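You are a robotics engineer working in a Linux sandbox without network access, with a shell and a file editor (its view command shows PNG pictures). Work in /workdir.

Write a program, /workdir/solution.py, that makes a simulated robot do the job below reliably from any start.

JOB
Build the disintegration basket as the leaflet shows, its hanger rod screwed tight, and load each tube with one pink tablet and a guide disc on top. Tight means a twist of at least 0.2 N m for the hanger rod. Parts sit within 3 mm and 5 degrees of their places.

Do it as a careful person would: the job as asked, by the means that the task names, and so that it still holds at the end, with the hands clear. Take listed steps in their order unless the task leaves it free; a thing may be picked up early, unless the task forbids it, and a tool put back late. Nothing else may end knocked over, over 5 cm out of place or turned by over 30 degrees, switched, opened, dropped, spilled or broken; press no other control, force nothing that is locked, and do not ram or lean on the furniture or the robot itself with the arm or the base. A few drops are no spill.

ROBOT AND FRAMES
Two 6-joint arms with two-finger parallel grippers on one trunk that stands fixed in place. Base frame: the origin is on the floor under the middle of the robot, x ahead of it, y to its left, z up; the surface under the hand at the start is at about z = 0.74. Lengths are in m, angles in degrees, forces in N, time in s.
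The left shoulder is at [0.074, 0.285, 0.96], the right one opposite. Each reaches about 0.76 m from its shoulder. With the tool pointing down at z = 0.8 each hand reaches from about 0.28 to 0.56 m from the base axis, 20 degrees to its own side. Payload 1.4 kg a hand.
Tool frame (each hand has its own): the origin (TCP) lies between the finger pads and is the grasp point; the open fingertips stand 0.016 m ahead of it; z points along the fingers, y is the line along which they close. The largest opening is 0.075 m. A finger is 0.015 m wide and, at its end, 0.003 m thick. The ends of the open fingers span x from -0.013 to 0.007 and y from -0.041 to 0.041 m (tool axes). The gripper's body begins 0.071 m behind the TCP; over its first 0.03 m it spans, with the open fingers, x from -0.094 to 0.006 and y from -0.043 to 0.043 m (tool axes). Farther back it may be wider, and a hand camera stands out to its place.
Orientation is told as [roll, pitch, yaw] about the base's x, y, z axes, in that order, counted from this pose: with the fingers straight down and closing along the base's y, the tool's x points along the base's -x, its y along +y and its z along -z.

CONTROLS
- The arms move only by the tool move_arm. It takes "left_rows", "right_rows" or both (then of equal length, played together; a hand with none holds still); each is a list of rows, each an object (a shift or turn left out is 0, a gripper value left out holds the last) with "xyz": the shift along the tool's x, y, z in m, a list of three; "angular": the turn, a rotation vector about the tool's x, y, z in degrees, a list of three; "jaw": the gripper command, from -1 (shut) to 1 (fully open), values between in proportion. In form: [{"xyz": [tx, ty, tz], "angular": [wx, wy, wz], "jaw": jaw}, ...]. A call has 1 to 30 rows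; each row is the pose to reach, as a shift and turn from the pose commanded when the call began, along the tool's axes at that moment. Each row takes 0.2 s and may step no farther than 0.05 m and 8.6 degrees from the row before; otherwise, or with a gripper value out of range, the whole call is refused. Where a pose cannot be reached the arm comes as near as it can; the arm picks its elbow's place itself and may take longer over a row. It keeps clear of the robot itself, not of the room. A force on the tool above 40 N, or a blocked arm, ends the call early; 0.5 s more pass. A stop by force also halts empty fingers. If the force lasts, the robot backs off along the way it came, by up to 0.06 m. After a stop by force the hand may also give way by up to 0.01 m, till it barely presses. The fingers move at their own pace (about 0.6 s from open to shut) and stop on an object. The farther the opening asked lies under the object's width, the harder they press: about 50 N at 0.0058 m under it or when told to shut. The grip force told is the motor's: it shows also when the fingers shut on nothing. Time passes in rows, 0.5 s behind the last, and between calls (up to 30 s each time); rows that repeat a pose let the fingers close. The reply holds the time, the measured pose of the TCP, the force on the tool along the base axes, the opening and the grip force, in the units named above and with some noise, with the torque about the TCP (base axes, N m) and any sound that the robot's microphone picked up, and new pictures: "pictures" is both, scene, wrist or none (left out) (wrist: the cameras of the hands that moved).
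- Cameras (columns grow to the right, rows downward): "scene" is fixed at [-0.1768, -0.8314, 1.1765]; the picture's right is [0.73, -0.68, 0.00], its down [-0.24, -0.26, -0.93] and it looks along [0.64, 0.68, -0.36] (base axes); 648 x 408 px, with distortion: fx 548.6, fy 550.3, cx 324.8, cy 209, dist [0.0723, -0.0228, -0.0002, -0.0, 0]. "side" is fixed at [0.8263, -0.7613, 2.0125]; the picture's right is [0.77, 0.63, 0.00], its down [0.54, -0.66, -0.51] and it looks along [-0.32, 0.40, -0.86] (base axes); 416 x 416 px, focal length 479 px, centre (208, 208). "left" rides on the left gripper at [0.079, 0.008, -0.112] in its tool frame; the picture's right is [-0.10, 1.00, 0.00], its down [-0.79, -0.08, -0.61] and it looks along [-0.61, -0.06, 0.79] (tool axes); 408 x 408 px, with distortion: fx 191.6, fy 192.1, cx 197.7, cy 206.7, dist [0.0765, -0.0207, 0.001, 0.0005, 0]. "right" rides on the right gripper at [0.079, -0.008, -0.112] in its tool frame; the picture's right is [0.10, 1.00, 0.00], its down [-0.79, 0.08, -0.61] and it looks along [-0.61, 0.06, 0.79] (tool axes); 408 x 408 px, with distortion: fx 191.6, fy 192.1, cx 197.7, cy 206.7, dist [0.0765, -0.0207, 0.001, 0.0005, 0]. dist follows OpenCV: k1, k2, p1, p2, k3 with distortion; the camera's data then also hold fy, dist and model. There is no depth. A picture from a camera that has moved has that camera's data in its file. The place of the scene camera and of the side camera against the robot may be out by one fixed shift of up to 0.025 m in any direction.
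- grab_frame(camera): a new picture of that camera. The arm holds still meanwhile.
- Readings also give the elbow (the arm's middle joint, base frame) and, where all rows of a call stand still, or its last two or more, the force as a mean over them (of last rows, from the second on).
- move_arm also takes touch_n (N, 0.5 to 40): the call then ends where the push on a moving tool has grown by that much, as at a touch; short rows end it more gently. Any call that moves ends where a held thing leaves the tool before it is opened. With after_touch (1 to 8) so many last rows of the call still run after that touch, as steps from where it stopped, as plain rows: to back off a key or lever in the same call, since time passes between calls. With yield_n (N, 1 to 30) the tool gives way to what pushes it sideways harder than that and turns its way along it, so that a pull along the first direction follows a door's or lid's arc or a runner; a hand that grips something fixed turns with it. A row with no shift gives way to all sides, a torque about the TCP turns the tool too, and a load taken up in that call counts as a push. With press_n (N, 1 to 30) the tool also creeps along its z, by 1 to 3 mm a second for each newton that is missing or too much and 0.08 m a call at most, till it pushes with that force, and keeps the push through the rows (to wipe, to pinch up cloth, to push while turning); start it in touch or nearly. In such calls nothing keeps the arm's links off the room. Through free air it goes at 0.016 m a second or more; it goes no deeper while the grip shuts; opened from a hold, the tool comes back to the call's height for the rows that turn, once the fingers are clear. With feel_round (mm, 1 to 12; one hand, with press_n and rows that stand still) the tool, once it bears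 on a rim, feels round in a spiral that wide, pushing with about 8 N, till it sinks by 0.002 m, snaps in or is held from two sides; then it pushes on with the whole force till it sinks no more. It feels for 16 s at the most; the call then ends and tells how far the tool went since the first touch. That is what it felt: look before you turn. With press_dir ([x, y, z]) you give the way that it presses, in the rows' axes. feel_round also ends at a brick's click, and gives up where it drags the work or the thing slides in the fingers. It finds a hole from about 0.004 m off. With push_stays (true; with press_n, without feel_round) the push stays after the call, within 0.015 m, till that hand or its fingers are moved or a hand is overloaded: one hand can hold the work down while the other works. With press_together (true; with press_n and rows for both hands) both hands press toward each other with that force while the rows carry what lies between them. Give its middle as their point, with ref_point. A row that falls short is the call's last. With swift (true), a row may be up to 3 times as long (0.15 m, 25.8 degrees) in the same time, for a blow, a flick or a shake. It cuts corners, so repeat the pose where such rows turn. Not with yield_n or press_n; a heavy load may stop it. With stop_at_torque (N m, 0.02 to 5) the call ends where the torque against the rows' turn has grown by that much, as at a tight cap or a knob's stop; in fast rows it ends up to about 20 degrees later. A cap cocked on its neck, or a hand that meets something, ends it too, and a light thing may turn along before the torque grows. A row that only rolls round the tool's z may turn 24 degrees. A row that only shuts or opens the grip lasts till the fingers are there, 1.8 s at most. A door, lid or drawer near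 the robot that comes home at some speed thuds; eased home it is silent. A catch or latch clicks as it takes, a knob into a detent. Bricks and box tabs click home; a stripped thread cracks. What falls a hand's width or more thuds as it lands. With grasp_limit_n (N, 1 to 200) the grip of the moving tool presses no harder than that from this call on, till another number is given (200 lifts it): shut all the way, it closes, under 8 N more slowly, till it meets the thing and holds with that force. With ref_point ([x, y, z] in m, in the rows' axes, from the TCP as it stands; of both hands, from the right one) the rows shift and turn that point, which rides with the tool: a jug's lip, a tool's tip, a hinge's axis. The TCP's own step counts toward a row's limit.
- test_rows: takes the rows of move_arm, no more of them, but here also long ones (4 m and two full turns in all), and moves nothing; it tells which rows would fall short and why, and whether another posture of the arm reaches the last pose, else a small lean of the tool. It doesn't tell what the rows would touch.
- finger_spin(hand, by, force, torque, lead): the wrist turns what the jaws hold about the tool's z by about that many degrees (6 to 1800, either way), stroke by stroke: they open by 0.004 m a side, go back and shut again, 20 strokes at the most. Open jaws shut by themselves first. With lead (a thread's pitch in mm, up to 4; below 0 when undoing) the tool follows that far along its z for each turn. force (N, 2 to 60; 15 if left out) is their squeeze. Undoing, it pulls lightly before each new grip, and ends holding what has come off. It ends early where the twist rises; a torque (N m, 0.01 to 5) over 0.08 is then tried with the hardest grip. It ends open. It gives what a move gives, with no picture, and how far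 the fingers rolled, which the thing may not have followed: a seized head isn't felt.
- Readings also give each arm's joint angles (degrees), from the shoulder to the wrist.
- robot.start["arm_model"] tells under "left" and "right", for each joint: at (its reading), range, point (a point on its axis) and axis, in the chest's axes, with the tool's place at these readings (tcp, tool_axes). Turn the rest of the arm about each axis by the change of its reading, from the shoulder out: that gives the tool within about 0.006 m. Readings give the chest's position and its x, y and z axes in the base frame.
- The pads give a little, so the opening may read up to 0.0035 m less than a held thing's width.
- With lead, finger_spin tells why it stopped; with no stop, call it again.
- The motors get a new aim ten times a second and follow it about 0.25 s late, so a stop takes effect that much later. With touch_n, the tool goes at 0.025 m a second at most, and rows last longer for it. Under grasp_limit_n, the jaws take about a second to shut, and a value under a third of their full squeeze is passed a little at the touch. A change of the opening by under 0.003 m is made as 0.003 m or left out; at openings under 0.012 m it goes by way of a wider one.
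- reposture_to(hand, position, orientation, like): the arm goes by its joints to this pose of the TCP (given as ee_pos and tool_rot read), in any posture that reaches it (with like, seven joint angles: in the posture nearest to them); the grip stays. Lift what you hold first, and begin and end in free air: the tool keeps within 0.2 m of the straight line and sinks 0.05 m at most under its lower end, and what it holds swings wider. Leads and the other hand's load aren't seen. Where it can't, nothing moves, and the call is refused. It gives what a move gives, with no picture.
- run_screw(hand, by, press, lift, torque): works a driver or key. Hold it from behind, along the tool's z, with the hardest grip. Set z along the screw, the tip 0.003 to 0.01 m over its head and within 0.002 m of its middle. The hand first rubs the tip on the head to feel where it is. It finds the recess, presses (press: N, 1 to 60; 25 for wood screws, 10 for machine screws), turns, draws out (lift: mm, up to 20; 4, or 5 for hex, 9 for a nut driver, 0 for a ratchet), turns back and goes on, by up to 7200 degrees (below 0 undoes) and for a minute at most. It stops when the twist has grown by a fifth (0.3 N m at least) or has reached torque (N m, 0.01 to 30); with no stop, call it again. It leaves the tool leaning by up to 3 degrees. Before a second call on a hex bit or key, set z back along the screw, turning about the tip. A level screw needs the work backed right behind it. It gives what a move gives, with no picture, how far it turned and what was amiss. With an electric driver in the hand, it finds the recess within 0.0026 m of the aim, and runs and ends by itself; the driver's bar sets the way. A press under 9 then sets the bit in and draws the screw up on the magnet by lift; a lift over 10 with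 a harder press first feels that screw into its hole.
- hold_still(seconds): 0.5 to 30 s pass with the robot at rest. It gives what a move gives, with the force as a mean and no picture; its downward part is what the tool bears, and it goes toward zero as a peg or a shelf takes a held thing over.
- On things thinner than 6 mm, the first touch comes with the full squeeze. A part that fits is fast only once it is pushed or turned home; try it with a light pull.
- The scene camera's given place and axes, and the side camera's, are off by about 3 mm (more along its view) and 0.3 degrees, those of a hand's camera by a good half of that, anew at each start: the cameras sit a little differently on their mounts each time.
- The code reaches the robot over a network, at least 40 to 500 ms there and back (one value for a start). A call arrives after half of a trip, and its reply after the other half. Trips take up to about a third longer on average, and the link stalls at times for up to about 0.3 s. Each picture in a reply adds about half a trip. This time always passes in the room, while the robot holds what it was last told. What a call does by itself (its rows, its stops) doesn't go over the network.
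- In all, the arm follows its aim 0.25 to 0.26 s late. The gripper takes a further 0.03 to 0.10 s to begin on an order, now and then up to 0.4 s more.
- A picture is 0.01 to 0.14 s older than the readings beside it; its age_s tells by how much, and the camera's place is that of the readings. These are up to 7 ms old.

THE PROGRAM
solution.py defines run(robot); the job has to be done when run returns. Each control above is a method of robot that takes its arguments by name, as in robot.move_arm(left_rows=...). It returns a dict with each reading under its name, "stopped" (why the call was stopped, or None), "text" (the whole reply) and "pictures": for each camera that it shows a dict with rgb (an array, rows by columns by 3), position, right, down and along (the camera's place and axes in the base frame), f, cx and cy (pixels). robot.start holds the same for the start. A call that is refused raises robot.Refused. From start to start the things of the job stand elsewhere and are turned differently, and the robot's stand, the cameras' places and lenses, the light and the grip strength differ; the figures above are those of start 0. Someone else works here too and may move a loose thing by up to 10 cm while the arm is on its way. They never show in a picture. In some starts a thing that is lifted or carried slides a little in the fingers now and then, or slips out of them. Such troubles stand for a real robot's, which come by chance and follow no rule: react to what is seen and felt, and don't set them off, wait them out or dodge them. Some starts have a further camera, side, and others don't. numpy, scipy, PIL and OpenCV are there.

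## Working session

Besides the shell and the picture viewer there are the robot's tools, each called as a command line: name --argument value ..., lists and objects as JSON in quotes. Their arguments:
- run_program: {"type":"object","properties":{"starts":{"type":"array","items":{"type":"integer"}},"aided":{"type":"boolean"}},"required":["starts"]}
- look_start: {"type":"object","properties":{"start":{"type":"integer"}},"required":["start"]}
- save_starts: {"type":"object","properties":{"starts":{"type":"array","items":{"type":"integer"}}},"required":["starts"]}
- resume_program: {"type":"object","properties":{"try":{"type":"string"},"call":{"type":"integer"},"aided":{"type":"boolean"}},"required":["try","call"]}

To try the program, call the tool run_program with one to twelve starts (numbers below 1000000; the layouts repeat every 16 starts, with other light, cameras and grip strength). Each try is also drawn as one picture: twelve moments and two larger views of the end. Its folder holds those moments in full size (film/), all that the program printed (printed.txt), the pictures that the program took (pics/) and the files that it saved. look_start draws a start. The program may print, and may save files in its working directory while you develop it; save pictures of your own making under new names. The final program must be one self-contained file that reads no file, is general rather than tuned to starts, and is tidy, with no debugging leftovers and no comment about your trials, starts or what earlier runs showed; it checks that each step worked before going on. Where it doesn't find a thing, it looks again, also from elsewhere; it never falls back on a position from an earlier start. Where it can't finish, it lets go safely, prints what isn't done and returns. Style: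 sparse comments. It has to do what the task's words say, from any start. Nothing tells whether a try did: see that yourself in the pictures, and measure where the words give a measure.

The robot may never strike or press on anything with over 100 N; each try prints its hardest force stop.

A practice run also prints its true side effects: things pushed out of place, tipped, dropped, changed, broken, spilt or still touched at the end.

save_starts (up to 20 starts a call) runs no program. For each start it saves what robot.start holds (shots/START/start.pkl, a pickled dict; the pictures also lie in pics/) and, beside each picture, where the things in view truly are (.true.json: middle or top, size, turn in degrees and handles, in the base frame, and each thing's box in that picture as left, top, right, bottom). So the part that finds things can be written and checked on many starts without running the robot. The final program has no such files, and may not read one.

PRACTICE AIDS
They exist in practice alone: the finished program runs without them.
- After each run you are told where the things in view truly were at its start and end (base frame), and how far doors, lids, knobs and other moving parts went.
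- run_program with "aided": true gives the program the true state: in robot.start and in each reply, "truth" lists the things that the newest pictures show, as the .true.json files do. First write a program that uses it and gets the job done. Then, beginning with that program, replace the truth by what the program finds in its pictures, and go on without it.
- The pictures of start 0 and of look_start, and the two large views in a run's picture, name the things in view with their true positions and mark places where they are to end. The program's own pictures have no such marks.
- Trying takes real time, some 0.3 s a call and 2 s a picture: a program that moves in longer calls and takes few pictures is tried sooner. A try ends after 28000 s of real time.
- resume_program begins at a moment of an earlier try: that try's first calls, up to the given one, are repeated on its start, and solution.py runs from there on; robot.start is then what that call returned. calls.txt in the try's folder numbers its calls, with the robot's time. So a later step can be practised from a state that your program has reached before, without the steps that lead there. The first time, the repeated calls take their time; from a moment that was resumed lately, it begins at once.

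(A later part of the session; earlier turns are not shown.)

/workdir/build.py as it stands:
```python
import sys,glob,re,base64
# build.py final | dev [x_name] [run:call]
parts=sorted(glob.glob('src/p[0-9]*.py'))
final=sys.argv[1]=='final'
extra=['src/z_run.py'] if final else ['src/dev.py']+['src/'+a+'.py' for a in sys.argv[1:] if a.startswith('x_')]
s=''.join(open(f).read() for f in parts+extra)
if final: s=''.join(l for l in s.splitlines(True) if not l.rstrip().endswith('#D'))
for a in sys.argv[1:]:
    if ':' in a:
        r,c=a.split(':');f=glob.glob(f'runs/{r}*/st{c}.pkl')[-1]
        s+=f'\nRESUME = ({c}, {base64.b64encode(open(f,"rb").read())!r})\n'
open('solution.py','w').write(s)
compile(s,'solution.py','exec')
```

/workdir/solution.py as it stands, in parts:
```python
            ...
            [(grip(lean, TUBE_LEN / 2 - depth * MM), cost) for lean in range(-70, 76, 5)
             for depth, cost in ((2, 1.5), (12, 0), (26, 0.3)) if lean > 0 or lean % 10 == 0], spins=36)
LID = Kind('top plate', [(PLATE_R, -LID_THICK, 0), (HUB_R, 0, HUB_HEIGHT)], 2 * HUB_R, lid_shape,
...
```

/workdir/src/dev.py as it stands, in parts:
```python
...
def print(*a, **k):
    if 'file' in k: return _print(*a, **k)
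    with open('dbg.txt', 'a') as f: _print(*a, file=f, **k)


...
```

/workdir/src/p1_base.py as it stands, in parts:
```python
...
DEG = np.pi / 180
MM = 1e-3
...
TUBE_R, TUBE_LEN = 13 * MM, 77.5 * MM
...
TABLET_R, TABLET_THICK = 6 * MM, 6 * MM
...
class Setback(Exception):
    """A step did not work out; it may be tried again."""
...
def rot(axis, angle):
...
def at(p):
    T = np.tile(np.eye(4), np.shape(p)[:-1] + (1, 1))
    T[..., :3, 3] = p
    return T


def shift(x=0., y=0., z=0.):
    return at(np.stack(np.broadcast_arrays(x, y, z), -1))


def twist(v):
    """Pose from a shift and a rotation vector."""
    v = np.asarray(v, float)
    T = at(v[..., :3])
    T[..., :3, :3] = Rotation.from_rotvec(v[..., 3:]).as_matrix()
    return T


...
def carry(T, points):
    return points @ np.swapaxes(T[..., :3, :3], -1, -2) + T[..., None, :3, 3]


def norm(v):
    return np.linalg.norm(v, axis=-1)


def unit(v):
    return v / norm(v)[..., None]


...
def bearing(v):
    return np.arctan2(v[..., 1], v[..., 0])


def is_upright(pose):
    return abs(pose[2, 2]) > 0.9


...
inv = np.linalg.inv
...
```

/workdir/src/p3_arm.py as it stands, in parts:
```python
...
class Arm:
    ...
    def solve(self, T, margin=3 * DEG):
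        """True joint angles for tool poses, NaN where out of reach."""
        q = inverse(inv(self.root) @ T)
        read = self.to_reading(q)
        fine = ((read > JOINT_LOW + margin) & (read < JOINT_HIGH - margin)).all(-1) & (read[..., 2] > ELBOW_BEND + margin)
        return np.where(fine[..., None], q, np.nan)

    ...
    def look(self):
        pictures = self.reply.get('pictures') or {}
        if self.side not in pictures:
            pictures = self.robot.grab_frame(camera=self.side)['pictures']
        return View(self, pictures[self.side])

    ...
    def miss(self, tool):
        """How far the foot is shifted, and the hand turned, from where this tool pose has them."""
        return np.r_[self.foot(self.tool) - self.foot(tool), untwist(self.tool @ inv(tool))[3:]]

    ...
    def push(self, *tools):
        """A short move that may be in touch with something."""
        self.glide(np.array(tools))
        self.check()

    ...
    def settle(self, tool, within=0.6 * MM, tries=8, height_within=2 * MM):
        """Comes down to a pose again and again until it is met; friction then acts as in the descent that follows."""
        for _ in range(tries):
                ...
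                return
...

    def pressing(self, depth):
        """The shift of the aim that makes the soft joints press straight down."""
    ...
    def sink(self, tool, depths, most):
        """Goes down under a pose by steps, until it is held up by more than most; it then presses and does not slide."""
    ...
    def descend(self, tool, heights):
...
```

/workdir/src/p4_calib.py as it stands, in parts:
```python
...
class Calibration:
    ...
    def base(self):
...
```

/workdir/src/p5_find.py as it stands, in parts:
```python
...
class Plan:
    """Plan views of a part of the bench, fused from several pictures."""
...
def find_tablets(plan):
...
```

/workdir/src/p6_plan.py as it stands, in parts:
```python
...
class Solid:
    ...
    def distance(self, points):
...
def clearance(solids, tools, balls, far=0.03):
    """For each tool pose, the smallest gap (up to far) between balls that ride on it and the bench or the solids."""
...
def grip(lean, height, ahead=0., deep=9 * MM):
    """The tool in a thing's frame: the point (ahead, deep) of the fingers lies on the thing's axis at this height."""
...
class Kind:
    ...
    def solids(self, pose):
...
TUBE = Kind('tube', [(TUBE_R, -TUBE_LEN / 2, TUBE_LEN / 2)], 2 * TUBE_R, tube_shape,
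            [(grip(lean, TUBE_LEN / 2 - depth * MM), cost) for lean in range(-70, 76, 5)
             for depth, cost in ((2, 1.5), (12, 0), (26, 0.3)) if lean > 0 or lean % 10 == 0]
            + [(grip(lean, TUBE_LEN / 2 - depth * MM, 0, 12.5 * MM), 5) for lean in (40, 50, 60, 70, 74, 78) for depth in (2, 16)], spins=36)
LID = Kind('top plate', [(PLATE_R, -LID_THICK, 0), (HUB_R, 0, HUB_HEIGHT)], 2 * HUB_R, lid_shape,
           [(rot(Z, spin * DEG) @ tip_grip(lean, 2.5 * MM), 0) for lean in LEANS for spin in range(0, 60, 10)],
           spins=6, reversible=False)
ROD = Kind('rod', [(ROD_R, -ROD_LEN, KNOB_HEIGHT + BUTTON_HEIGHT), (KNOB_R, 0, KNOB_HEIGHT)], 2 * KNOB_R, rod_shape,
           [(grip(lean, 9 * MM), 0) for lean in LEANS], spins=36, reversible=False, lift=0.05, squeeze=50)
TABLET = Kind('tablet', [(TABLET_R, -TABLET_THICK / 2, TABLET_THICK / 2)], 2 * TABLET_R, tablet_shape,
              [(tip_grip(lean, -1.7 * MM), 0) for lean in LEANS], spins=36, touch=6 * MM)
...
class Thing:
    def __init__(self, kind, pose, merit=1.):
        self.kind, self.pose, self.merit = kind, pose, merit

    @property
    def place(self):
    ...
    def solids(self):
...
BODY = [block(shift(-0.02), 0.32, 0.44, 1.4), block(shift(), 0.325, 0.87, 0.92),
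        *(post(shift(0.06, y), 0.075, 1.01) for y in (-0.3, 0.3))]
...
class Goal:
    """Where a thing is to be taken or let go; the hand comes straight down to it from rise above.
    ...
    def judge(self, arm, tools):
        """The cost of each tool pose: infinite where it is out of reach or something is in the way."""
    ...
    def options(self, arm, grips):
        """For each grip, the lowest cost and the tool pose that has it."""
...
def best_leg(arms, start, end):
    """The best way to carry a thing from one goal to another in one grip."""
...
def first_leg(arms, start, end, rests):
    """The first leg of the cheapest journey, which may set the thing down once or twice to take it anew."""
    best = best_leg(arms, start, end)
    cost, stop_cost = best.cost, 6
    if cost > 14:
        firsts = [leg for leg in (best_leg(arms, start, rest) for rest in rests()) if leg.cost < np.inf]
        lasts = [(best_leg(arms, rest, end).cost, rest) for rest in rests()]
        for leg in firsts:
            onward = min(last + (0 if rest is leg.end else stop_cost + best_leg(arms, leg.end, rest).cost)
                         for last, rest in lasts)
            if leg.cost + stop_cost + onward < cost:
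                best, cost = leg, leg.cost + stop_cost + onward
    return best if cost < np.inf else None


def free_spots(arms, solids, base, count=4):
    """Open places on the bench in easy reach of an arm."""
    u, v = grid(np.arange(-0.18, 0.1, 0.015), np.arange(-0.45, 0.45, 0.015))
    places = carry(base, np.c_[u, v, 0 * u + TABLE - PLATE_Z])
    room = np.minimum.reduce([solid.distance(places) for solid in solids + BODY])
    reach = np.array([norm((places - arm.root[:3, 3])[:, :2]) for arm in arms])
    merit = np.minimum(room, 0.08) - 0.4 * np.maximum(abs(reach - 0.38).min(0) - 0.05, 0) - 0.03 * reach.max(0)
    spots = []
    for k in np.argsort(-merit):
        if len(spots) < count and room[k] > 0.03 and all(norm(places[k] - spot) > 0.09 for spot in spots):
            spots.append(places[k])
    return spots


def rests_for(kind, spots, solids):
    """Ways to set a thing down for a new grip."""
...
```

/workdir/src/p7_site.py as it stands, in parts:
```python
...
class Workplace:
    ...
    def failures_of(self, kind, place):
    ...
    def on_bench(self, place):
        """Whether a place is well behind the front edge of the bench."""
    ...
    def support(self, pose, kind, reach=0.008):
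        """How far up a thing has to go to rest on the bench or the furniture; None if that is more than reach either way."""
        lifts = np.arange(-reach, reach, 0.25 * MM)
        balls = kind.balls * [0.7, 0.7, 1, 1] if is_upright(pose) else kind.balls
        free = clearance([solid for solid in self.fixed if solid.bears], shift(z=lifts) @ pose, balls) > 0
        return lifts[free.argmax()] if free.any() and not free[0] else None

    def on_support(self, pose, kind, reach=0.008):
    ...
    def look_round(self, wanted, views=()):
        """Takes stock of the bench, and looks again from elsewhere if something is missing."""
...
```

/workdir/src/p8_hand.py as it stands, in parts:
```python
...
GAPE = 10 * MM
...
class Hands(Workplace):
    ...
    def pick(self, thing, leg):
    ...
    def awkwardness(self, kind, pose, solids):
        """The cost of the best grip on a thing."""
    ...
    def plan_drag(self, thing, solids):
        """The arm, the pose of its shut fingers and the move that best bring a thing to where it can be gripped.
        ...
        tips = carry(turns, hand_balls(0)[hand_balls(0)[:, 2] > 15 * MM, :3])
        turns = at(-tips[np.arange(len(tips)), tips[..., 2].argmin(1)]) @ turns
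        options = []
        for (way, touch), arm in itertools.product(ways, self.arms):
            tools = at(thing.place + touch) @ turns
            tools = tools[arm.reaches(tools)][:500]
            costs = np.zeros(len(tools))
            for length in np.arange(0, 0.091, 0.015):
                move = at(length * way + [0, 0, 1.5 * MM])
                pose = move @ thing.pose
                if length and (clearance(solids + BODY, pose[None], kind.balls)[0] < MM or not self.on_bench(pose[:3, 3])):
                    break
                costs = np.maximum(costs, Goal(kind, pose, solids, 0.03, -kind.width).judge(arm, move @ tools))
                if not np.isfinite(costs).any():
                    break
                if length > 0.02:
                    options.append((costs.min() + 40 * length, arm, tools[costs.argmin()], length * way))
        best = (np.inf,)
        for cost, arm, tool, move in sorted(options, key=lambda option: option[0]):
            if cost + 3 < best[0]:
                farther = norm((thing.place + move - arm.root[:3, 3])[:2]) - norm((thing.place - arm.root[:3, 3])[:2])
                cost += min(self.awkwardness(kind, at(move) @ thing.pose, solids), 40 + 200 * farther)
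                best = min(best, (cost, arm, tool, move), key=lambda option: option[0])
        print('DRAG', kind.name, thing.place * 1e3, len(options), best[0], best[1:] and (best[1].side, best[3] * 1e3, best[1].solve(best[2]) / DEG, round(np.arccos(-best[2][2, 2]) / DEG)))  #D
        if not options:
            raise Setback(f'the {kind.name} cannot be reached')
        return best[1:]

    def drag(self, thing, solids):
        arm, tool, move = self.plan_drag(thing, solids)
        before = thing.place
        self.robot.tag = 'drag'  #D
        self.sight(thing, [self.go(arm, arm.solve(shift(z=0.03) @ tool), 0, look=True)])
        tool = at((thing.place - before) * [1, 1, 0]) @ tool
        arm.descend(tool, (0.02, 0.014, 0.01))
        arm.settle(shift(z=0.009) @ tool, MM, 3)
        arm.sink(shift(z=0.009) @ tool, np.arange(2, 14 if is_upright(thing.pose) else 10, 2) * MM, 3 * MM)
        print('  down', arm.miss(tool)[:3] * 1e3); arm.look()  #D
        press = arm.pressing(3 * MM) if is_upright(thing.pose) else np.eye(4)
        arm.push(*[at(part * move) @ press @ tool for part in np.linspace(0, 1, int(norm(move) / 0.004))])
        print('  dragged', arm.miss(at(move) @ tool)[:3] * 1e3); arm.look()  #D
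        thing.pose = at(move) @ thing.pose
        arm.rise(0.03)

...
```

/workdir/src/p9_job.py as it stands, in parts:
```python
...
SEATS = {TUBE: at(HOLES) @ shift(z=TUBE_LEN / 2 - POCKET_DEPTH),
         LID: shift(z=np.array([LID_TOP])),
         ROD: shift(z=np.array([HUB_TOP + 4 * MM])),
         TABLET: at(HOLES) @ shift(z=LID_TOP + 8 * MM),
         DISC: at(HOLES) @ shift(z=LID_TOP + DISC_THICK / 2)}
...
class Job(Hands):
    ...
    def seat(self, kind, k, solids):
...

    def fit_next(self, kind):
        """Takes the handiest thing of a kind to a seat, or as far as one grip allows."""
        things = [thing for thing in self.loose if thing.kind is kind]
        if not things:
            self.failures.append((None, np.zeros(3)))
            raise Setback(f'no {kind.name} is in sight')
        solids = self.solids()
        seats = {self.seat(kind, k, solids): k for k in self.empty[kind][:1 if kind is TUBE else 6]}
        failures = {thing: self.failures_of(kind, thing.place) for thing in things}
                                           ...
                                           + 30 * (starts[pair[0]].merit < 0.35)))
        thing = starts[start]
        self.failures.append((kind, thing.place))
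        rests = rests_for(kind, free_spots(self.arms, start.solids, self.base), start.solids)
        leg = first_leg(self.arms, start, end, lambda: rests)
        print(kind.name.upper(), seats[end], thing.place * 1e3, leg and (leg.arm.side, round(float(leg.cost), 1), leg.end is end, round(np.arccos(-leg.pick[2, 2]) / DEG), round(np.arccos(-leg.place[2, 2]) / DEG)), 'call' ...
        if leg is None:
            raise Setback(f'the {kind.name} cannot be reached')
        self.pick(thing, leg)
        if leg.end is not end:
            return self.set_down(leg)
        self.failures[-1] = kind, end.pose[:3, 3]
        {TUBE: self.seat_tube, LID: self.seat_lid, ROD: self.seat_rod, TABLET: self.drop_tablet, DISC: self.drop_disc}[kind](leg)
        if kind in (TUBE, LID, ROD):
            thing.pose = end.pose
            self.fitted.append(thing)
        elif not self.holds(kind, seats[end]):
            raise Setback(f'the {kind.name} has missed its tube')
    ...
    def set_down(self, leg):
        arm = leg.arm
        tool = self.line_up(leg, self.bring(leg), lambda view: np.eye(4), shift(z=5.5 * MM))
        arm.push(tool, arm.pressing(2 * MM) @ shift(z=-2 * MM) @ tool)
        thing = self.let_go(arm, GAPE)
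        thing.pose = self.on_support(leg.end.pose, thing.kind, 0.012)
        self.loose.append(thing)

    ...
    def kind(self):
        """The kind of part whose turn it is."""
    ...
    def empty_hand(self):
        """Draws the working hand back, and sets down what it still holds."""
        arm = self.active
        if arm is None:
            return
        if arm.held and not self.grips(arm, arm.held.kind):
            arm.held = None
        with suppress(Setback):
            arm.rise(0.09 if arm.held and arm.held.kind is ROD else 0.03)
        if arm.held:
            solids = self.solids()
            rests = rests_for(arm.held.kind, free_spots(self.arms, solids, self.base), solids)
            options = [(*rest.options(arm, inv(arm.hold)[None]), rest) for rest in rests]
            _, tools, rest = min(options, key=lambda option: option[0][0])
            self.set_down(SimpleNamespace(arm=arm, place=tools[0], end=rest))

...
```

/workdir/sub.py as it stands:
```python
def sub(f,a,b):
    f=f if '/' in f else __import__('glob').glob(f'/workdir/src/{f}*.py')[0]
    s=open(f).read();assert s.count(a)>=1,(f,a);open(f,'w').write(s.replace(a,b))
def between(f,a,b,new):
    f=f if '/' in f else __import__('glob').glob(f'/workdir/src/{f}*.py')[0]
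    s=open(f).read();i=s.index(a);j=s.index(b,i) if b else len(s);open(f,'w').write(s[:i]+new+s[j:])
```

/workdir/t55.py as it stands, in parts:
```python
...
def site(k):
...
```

```bash
cd /workdir && cat > e.py <<'EOF'
from sub import *
sub('p6',"""lean % 10 == 0]
            + [(grip(lean, TUBE_LEN / 2 - depth * MM, 0, 12.5 * MM), 5) for lean in (40, 50, 60, 70, 74, 78) for depth in (2, 16)], spins=36)""",
"""lean % 10 == 0], spins=36)""")
sub('p6',"""def free_spots(""",'''def odd_leg(arms, start, rests, random):
    """The best leg to a rest among many grips that lie a little beside the usual ones, if there is any."""
    beside = random.uniform([-3 * MM, 0, -4.5 * MM, 0, -3 * DEG, 0], [3 * MM, 0, 0, 0, 3 * DEG, 0], (2500, 6))
    grips = rot(Z, random.uniform(0, 10 * DEG, len(beside))) @ random.choice(start.kind.grips, len(beside)) @ twist(beside)
    legs = []
    for arm in arms:
        there, picks = start.options(arm, grips)
        there += norm(beside[:, :3]) / MM
        best = np.argsort(there)[:20]
        for rest in rests:
            back, places = rest.options(arm, grips[best])
            legs += [SimpleNamespace(cost=there[k] + cost, arm=arm, pick=picks[k], place=place, end=rest)
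                     for k, cost, place in zip(best, back, places) if there[k] + cost < np.inf]
    return min(legs, key=lambda leg: leg.cost, default=None)


def free_spots(''')
sub('p8',"""                move = at(length * way + [0, 0, 1.5 * MM])
                pose = move @ thing.pose
                if length and (clearance(solids + BODY, pose[None], kind.balls)[0] < MM or not self.on_bench(pose[:3, 3])):
                    break
                costs = np.maximum(costs, Goal(kind, pose, solids, 0.03, -kind.width).judge(arm, move @ tools))
""","""                pose, raised = at(length * way) @ thing.pose, at(length * way + [0, 0, 1.5 * MM])
                if length and (clearance(solids + BODY, raised @ thing.pose[None], kind.balls)[0] < MM or not self.on_bench(pose[:3, 3])):
                    break
                costs = np.maximum(costs, Goal(kind, pose, solids, 0.03, -kind.width).judge(arm, raised @ tools))
""")
EOF
python3 e.py; cat >> t58.py <<'EOF'
            t0=time.time();sol=job.solids(t)
            leg=odd_leg(job.arms,Goal(t.kind,t.pose,sol,t.kind.lift,GAPE,2),rests_for(t.kind,free_spots(job.arms,sol,job.base),sol),np.random.default_rng(0))
            print('  odd',leg and (round(leg.cost,1),leg.arm.side,leg.arm.solve(leg.pick)/DEG,round(np.arccos(-leg.pick[2,2])/DEG),(inv(leg.pick)@t.pose)[:3,3]*1e3,is_upright(leg.end.pose)),round(time.time()-t0,1),'s')
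EOF
python3 t58.py 4 5 13 15; /usr/bin/time -v python3 t58.py 15 2>&1 | grep Maxim
```

```text
5 tube [706.7   20.16 753.24] inf inf 62.9
DRAG tube [706.7   20.16 753.24] 21 10.467490336781601 ('left', array([-74.6,  -7.7,   0. ]), array([-17.86,  80.34,  46.18,  -1.73,   2.59, -83.81]), 55)
2.3 s
  odd (np.float64(16.7), 'left', array([-14.47,  85.21,  25.87,  29.13,  37.67,  67.05]), 53, array([-21.05,   0.  ,  41.56]), np.True_) 3.6 s
5 tube [737.58 154.46 753.21] inf inf 35.3
DRAG tube [737.58 154.46 753.21] 0 inf ()
the tube cannot be reached
0.3 s
  odd (np.float64(13.0), 'left', array([-18.29,  78.39,  38.16,  22.47, -27.86, -50.33]), 48, array([-15.8 ,   0.  ,  30.61]), np.True_) 3.8 s
5 tablet [474.32 -59.85 743.01] inf inf 5.9
DRAG tablet [474.32 -59.85 743.01] 78 5.990511577639445 ('left', array([-16.67,  24.94,   0.  ]), array([-40.54,  52.93,  82.  ,  12.46,   4.51,   2.78]), 33)
10.0 s
  odd (np.float64(9.1), 'right', array([33.88, 44.62, 97.98, 10.28, 19.32, 33.44]), 33, array([ 4.99, -0.  , 19.67]), np.True_) 12.8 s
5 tablet [ 708.76 -255.51  743.18] inf inf 29.3
DRAG tablet [ 708.76 -255.51  743.18] 0 inf ()
the tablet cannot be reached
1.4 s
  odd None 2.4 s
13 tablet [681.55  37.89 743.18] 10.2 inf 55.7
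13 tablet [670.09  88.81 743.25] 3.8 inf 44.0
13 tablet [710.39 -99.75 743.22] 11.1 4.9 41.2
15 tube [822.05 269.53 778.93] inf inf 285.5
DRAG tube [822.05 269.53 778.93] 0 inf ()
the tube cannot be reached
0.0 s
  odd (np.float64(21.8), 'left', array([ -5.61,  91.7 ,  20.24,  -8.69, -14.47,  -3.62]), 77, array([38.8 ,  0.  , 20.23]), np.False_) 2.0 s
```

```bash
cd /workdir && cat > t59.py <<'EOF'
import sys,time
exec(open('off.py').read())
exec(open('t55.py').read().split('rng=')[0].split('\n',2)[2])
job=site(5)
basket=[s for kind in (TUBE,LID,ROD) for p in SEATS[kind] for s in kind.solids(job.base@p)]
t=[t for t in job.loose if t.place[0]>.7 and t.kind is TABLET][0]
sol=job.fixed+job.fences+basket
print(job.holder.place,bearing(job.holder.pose[:3,0])/DEG,[ (s.pose[:3,3],s.distance(t.place)) for s in sol if s.distance(t.place)<.1])
print(job.awkwardness(TABLET,t.pose,sol))
t0=time.time()
try: job.plan_drag(t,sol)
except Setback as e: print(e)
print(time.time()-t0)
leg=odd_leg(job.arms,Goal(t.kind,t.pose,sol,t.kind.lift,GAPE,2),rests_for(t.kind,free_spots(job.arms,sol,job.base),sol),np.random.default_rng(0))
print('  odd',leg and (round(leg.cost,1),leg.arm.side,leg.arm.solve(leg.pick)/DEG,round(np.arccos(-leg.pick[2,2])/DEG),(inv(leg.pick)@t.pose)[:3,3]*1e3,is_upright(leg.end.pose)),round(time.time()-t0,1),'s')
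EOF
python3 t59.py
```

```text
[ 0.65 -0.27  0.76] 15.55845382169186 [(array([ 0.93, -0.05,  0.83]), np.float64(0.057778019520969066)), (array([ 0.65, -0.27,  0.76]), np.float64(0.02926043849481212))]
inf
DRAG tablet [ 708.76 -255.51  743.18] 18 10.433562836165573 ('right', array([-33.33,  49.89,   0.  ]), array([ 12.59,  84.86,  28.22,  24.6 ,  27.26, -24.55]), 49)
3.5269551277160645
  odd (np.float64(14.2), 'right', array([ 2.22, 79.62, 32.87, 27.09, -8.25, -8.88]), 41, array([ 8.43,  0.  , 18.49]), np.True_) 5.4 s
```

```bash
cd /workdir && cat > e.py <<'EOF'
from sub import *
sub('p8',"""        if not options:
            raise Setback(f'the {kind.name} cannot be reached')
        return best[1:]

    def drag(self, thing, solids):
        arm, tool, move = self.plan_drag(thing, solids)
        before = thing.place
""","""        return best[1:]

    def drag(self, thing, arm, tool, move):
        before = thing.place
""")
sub('p6',"""        self.kind, self.pose, self.merit = kind, pose, merit
""","""        self.kind, self.pose, self.merit = kind, pose, merit
        self.in_lee = None  # whether the basket, once it stands, puts it out of easy reach
""")
between('p9',"    def fit_next(self, kind):","        self.pick(thing, leg)\n        if leg.end is not end",'''    def start(self, thing):
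        kind = thing.kind
        return Goal(kind, thing.pose, self.solids(thing), kind.lift, GAPE, 2, self.failures_of(kind, thing.place))

    def rests(self, start):
        return rests_for(start.kind, free_spots(self.arms, start.solids, self.base), start.solids)

    def is_wedged(self, thing):
        """Whether a tablet is too near a wall to lie flat."""
        walls = [solid for solid in self.fixed if solid.distance(thing.place + [0, 0, 2 * MM]) < TABLET_R + 0.5 * MM]
        return thing.kind is TABLET and any(solid.pose[2, 3] + solid.half[2] > thing.place[2] + 2 * MM for solid in walls)

    def fetch(self, thing, rather_drag):
        """Brings a thing to a better place, by dragging it or in an unusual grip. Tells whether there was a way."""
        start = self.start(thing)
        drag = self.plan_drag(thing, start.solids)
        leg = None if drag and rather_drag else odd_leg(self.arms, start, self.rests(start), np.random.default_rng(len(self.failures)))
        print('FETCH', thing.kind.name, thing.place * 1e3, leg and (leg.arm.side, round(float(leg.cost), 1), round(np.arccos(-leg.pick[2, 2]) / DEG), round(np.arccos(-leg.place[2, 2]) / DEG)), 'call', self.robot.n)  #D
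        if leg:
            self.pick(thing, leg)
            self.set_down(leg)
        elif drag:
            self.drag(thing, *drag)
            self.look_round(self.wanted)
        return bool(leg or drag)

    def next_in_lee(self):
        """A thing that had better be taken before the basket stands in the way."""
        for thing in self.loose[::-1]:
            if thing.in_lee is None:
                parts = (TUBE,) if thing.kind in (TUBE, LID) else (TUBE, LID, ROD)
                basket = [solid for kind in parts for seat in SEATS[kind] for solid in kind.solids(self.base @ seat)]
                thing.in_lee = thing.kind is not ROD and self.awkwardness(thing.kind, thing.pose, self.fixed + self.fences + basket) > 14
            if thing.in_lee and thing.merit > 0.35 and self.failures_of(thing.kind, thing.place) < 2:
                return thing

    def fit_next(self, kind):
        """Takes the handiest thing of a kind to a seat, or as far as one grip allows."""
        things = [thing for thing in self.loose if thing.kind is kind]
        urgent = self.next_in_lee() if kind is TUBE else None
        if urgent and urgent.kind is not TUBE:
            self.failures.append((urgent.kind, urgent.place))
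            return self.fetch(urgent, False)
        if not things:
            self.failures.append((None, np.zeros(3)))
            raise Setback(f'no {kind.name} is in sight')
        solids = self.solids()
        seats = {self.seat(kind, k, solids): k for k in self.empty[kind][:1 if kind is TUBE else 6]}
        failures = {thing: self.failures_of(kind, thing.place) for thing in things}
        starts = {self.start(thing): thing for thing in ([urgent] if urgent else things)}
        start, end = min(itertools.product(starts, seats),
                         key=lambda pair: (min(best_leg(self.arms, *pair).cost, 30) + 5 * max(failures[starts[pair[0]]] - 1, 0)
                                           + 30 * (starts[pair[0]].merit < 0.35)))
        thing = starts[start]
        self.failures.append((kind, thing.place))
        leg = first_leg(self.arms, start, end, self.rests(start))
        print(kind.name.upper(), seats[end], thing.place * 1e3, leg and (leg.arm.side, round(float(leg.cost), 1), leg.end is end, round(np.arccos(-leg.pick[2, 2]) / DEG), round(np.arccos(-leg.place[2, 2]) / DEG)), 'call', self.robot.n)  #D
        if leg is None or failures[thing] == 3 or (self.is_wedged(thing) and failures[thing] < 2):
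            if self.fetch(thing, failures[thing] % 3 < 2):
                return
            if leg is None:
                raise Setback(f'the {kind.name} cannot be reached')
''')
sub('p6',"for rest in rests())","for rest in rests)")
sub('p6',"for rest in rests()]","for rest in rests]")
sub('p9',"""        thing.pose = self.on_support(leg.end.pose, thing.kind, 0.012)
""","""        thing.pose, thing.in_lee = self.on_support(leg.end.pose, thing.kind, 0.012), False
""")
EOF
python3 e.py; python3 build.py dev; cat > t60.py <<'EOF'
import sys,time
exec(open('off.py').read())
exec(open('t47.py').read().split('if __name__')[0].split('\n',3)[3])
for k in map(int,sys.argv[1:]):
    job,V,T=site(k);del V
    t0=time.time();job.next_in_lee();[setattr(t,'merit',0) for t in job.loose];job.next_in_lee()
    print(k,[(t.kind.name,(t.place*1e3).round().tolist()) for t in job.loose if t.in_lee],'wedged',[(t.place*1e3).round().tolist() for t in job.loose if job.is_wedged(t)],[round(min(s.distance(t.place) for s in job.fixed if s.pose[2,3]+s.half[2]>t.place[2]+.002)*1e3) for t in job.loose if t.kind is TABLET],round(time.time()-t0),flush=True)
EOF
(python3 t60.py 0 1 2 3 4 5 6 7 > v/o1.txt &  python3 t60.py 8 9 10 11 12 13 14 15 > v/o2.txt; wait); grep -h wedged v/o1.txt v/o2.txt
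```

```text
0 [] wedged [] [39, 31, 31, 58, 77, 26] 1
1 [] wedged [] [13, 71, 55, 47, 19, 55] 2
2 [] wedged [] [41, 68, 45, 36, 53, 62] 1
3 [] wedged [] [41, 53, 84, 90, 87, 40] 2
4 [] wedged [] [55, 78, 208, 51, 67, 136] 2
5 [('tube', [707.0, 20.0, 753.0]), ('tube', [738.0, 154.0, 753.0]), ('tablet', [474.0, -60.0, 743.0]), ('tablet', [709.0, -256.0, 743.0])] wedged [[474.0, -60.0, 743.0]] [105, 82, 96, 52, 6, 29] 1
6 [] wedged [] [66, 31, 64, 46, 46, 19] 1
7 [] wedged [] [57, 43, 54, 30, 30, 107] 2
8 [] wedged [] [42, 42, 31, 96, 12, 53] 2
9 [] wedged [] [38, 108, 48, 31, 34, 51] 2
10 [] wedged [] [85, 12, 33, 46, 47, 20] 2
11 [] wedged [] [59, 55, 99, 37, 16, 68] 2
12 [] wedged [] [68, 36, 38, 44, 83, 108] 2
13 [('tube', [743.0, 469.0, 754.0]), ('tablet', [682.0, 38.0, 743.0]), ('tablet', [670.0, 89.0, 743.0])] wedged [] [44, 56, 30, 44, 41, 81] 1
14 [] wedged [] [71, 31, 114, 51, 37, 22] 2
15 [('tube', [822.0, 270.0, 779.0])] wedged [] [37, 177, 43, 16, 43, 55] 1
```

```bash
cd /workdir && cat > t61.py <<'EOF'
import sys,time
exec(open('off.py').read())
exec(open('t47.py').read().split('if __name__')[0].split('\n',3)[3])
job,V,T=site(4)
tr=[t for t in T if 'tablet' in t['name'] and t['tilt']>5][0]
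t=min(job.loose,key=lambda t:norm(t.place-tr['p']));print(t.place*1e3,tr['p']*1e3,t.merit)
plan=Plan(V,job.base,-.27,.36,.64)
print([f.place*1e3 for f in find_tablets(plan) if norm(f.place-t.place)<.02])
for s in job.fixed:
    if s.distance(t.place)<.03: print(s.half*2e3,carry(inv(s.pose),t.place[None])*1e3,carry(inv(s.pose),tr['p'][None])*1e3)
EOF
python3 t61.py | tail -5
```

```text
disc [(0.83, 467, 22, 757), (0.78, 461, 68, 758), (0.77, 479, -70, 757), (0.77, 455, 114, 758), (0.76, 473, -24, 757), (0.73, 485, -116, 757)]
[398.89  10.92 757.02] [398.47  11.93 752.  ] 0.6845238095238095
[array([398.89,  10.92, 751.27])]
[270. 110.   6.] [[20.91 38.61 14.02]] [[21.97 38.9   9.  ]]
[270.  12.  14.] [[20.91  8.61 10.02]] [[21.97  8.9   5.  ]]
```

```bash
cd /workdir && cat > e.py <<'EOF'
from sub import *
sub('p7',"kind.balls * [0.7, 0.7, 1, 1]","kind.balls * [0.25, 0.25, 1, 1]")
between('p8',"        arm.descend(tool, (0.02, 0.014, 0.01))","        print('  dragged'","""        arm.descend(tool, (0.02, 0.014, 0.01))
        arm.settle(shift(z=0.009) @ tool, MM, 3)
        arm.sink(shift(z=0.009) @ tool, np.arange(2, 14 if is_upright(thing.pose) else 10, 2) * MM, 2.5 * MM)
        print('  down', arm.miss(tool)[:3] * 1e3); arm.look()  #D
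        press, high = (arm.pressing(3 * MM), arm.miss(tool)[2]) if is_upright(thing.pose) else (np.eye(4), 0)
        arm.push(*[at(way * unit(move)) @ shift(z=high * max(1 - way / 0.015, 0)) @ press @ tool for way in np.arange(0, norm(move) + MM, 0.003)])
""")
sub('p9',"""        walls = [solid for solid in self.fixed if solid.distance(thing.place + [0, 0, 2 * MM]) < TABLET_R + 0.5 * MM]
        return thing.kind is TABLET and any(solid.pose[2, 3] + solid.half[2] > thing.place[2] + 2 * MM for solid in walls)
""","""        walls = [solid for solid in self.fixed if solid.pose[2, 3] + solid.half[2] > thing.place[2]]
        return thing.kind is TABLET and any(solid.distance(thing.place) < TABLET_R + 0.5 * MM for solid in walls)
""")
EOF
python3 e.py; python3 build.py dev; python3 t60.py 4 | tail -1
```

```text
4 [('tablet', [399.0, 11.0, 749.0])] wedged [[399.0, 11.0, 749.0]] [55, 78, 3, 51, 67, 136] 2
```

run_program --starts '[37,36]' --aided true

```text
start 37: the program ran to its end; ended at 3049 s after 1387 calls; force stops 0; side effects: db tablet1 broken; picture: runs/032_start37/film.png
truly, at the start (base frame, m): basket tube middle [0.432, 0.055, 0.779], turned 114.0 degrees; pink test tablet middle [0.371, -0.474, 0.743], turned 2.0 degrees; guide disc middle [0.553, -0.216, 0.759], turned -94.0 degrees; basket tube middle [0.708, 0.024, 0.753], turned -176.0 degrees; pink test tablet middle [0.474, -0.058, 0.746], turned -90.0 degrees; guide disc middle [0.55, -0.262, 0.759], turned -94.0 degrees; basket tube middle [0.664, -0.142, 0.779], turned 58.0 degrees; pink test tablet middle [0.714, -0.255, 0.743], turned 175.0 degrees; guide disc middle [0.547, -0.308, 0.759], turned -94.0 degrees; basket tube middle [0.738, 0.158, 0.753], turned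 -53.0 degrees; pink test tablet middle [0.371, -0.235, 0.743], turned 53.0 degrees; guide disc middle [0.544, -0.354, 0.759], turned -94.0 degrees; basket tube middle [0.577, 0.341, 0.779], turned -168.0 degrees; pink test tablet middle [0.406, -0.365, 0.743], turned -32.0 degrees; guide disc middle [0.54, -0.4, 0.759], turned -94.0 degrees; basket tube middle [0.373, -0.09, 0.779], turned 16.0 degrees
truly, at the end (base frame, m): basket tube middle [0.579, -0.05, 0.8], turned 125.0 degrees; pink test tablet middle [0.58, -0.042, 0.847], turned 61.0 degrees; guide disc middle [0.553, -0.216, 0.759], turned -94.0 degrees; basket tube middle [0.544, -0.09, 0.8], turned -173.0 degrees; pink test tablet middle [-7.606, -7.949, -60.0], turned -50.0 degrees; guide disc middle [0.55, -0.262, 0.759], turned -94.0 degrees; basket tube middle [0.527, -0.04, 0.8], turned 66.0 degrees; pink test tablet middle [0.714, -0.255, 0.743], turned 175.0 degrees; guide disc middle [0.547, -0.308, 0.759], turned -94.0 degrees; basket tube middle [0.556, -0.03, 0.8], turned 117.0 degrees; guide disc middle [0.544, -0.354, 0.759], turned -94.0 degrees; basket tube middle [0.521, -0.07, 0.8], turned 121.0 degrees; pink test tablet middle [0.521, -0.078, 0.763], turned 10.0 degrees; guide disc middle [0.54, -0.4, 0.759], turned -94.0 degrees; basket tube middle [0.573, -0.08, 0.8], turned 2.0 degrees; pink test tablet middle [0.555, -0.09, 0.847], turned 78.0 degrees
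undone ['2 x tablet to be put in', '6 x disc to be put in']

start 36: the program ran to its end; ended at 1757 s after 884 calls; force stops 0; side effects: none; picture: runs/032_start36/film.png
truly, at the start (base frame, m): basket tube middle [0.349, 0.39, 0.779], turned 112.0 degrees; pink test tablet middle [0.332, -0.069, 0.743], turned -2.0 degrees; guide disc middle [0.452, 0.111, 0.759], turned -83.0 degrees; basket tube middle [0.667, 0.378, 0.779], turned -110.0 degrees; pink test tablet middle [0.313, -0.099, 0.743], turned -45.0 degrees; guide disc middle [0.457, 0.065, 0.759], turned -83.0 degrees; basket tube middle [0.609, 0.18, 0.779], turned -121.0 degrees; pink test tablet middle [0.543, -0.012, 0.743], turned -127.0 degrees; guide disc middle [0.463, 0.02, 0.759], turned -83.0 degrees; basket tube middle [0.551, 0.349, 0.779], turned -149.0 degrees; pink test tablet middle [0.451, -0.208, 0.743], turned -28.0 degrees; guide disc middle [0.469, -0.026, 0.759], turned -83.0 degrees; basket tube middle [0.618, 0.249, 0.779], turned 112.0 degrees; pink test tablet middle [0.394, 0.009, 0.752], turned 139.0 degrees; guide disc middle [0.474, -0.072, 0.759], turned -83.0 degrees; basket tube middle [0.392, 0.504, 0.779], turned 173.0 degrees
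truly, at the end (base frame, m): basket tube middle [0.526, 0.224, 0.799], turned 82.0 degrees; guide disc middle [0.5, 0.209, 0.771], turned -134.0 degrees; basket tube middle [0.5, 0.271, 0.799], turned -121.0 degrees; guide disc middle [0.5, 0.272, 0.771], turned 25.0 degrees; basket tube middle [0.473, 0.225, 0.799], turned -153.0 degrees; guide disc middle [0.526, 0.224, 0.771], turned -85.0 degrees; basket tube middle [0.499, 0.209, 0.799], turned -130.0 degrees; guide disc middle [0.527, 0.255, 0.771], turned -19.0 degrees; basket tube middle [0.473, 0.256, 0.799], turned 53.0 degrees; guide disc middle [0.473, 0.255, 0.771], turned -74.0 degrees; basket tube middle [0.527, 0.255, 0.799], turned -139.0 degrees; guide disc middle [0.472, 0.224, 0.771], turned 0.0 degrees; top plate middle [0.5, 0.24, 0.845], turned -91.0 degrees; hanger rod middle [0.5, 0.24, 0.83], turned -73.0 degrees; basket foot middle [0.5, 0.24, 0.765], turned -91.0 degrees; drying board middle [0.53, 0.49, 0.749], turned -90.0 degrees
undone []
```

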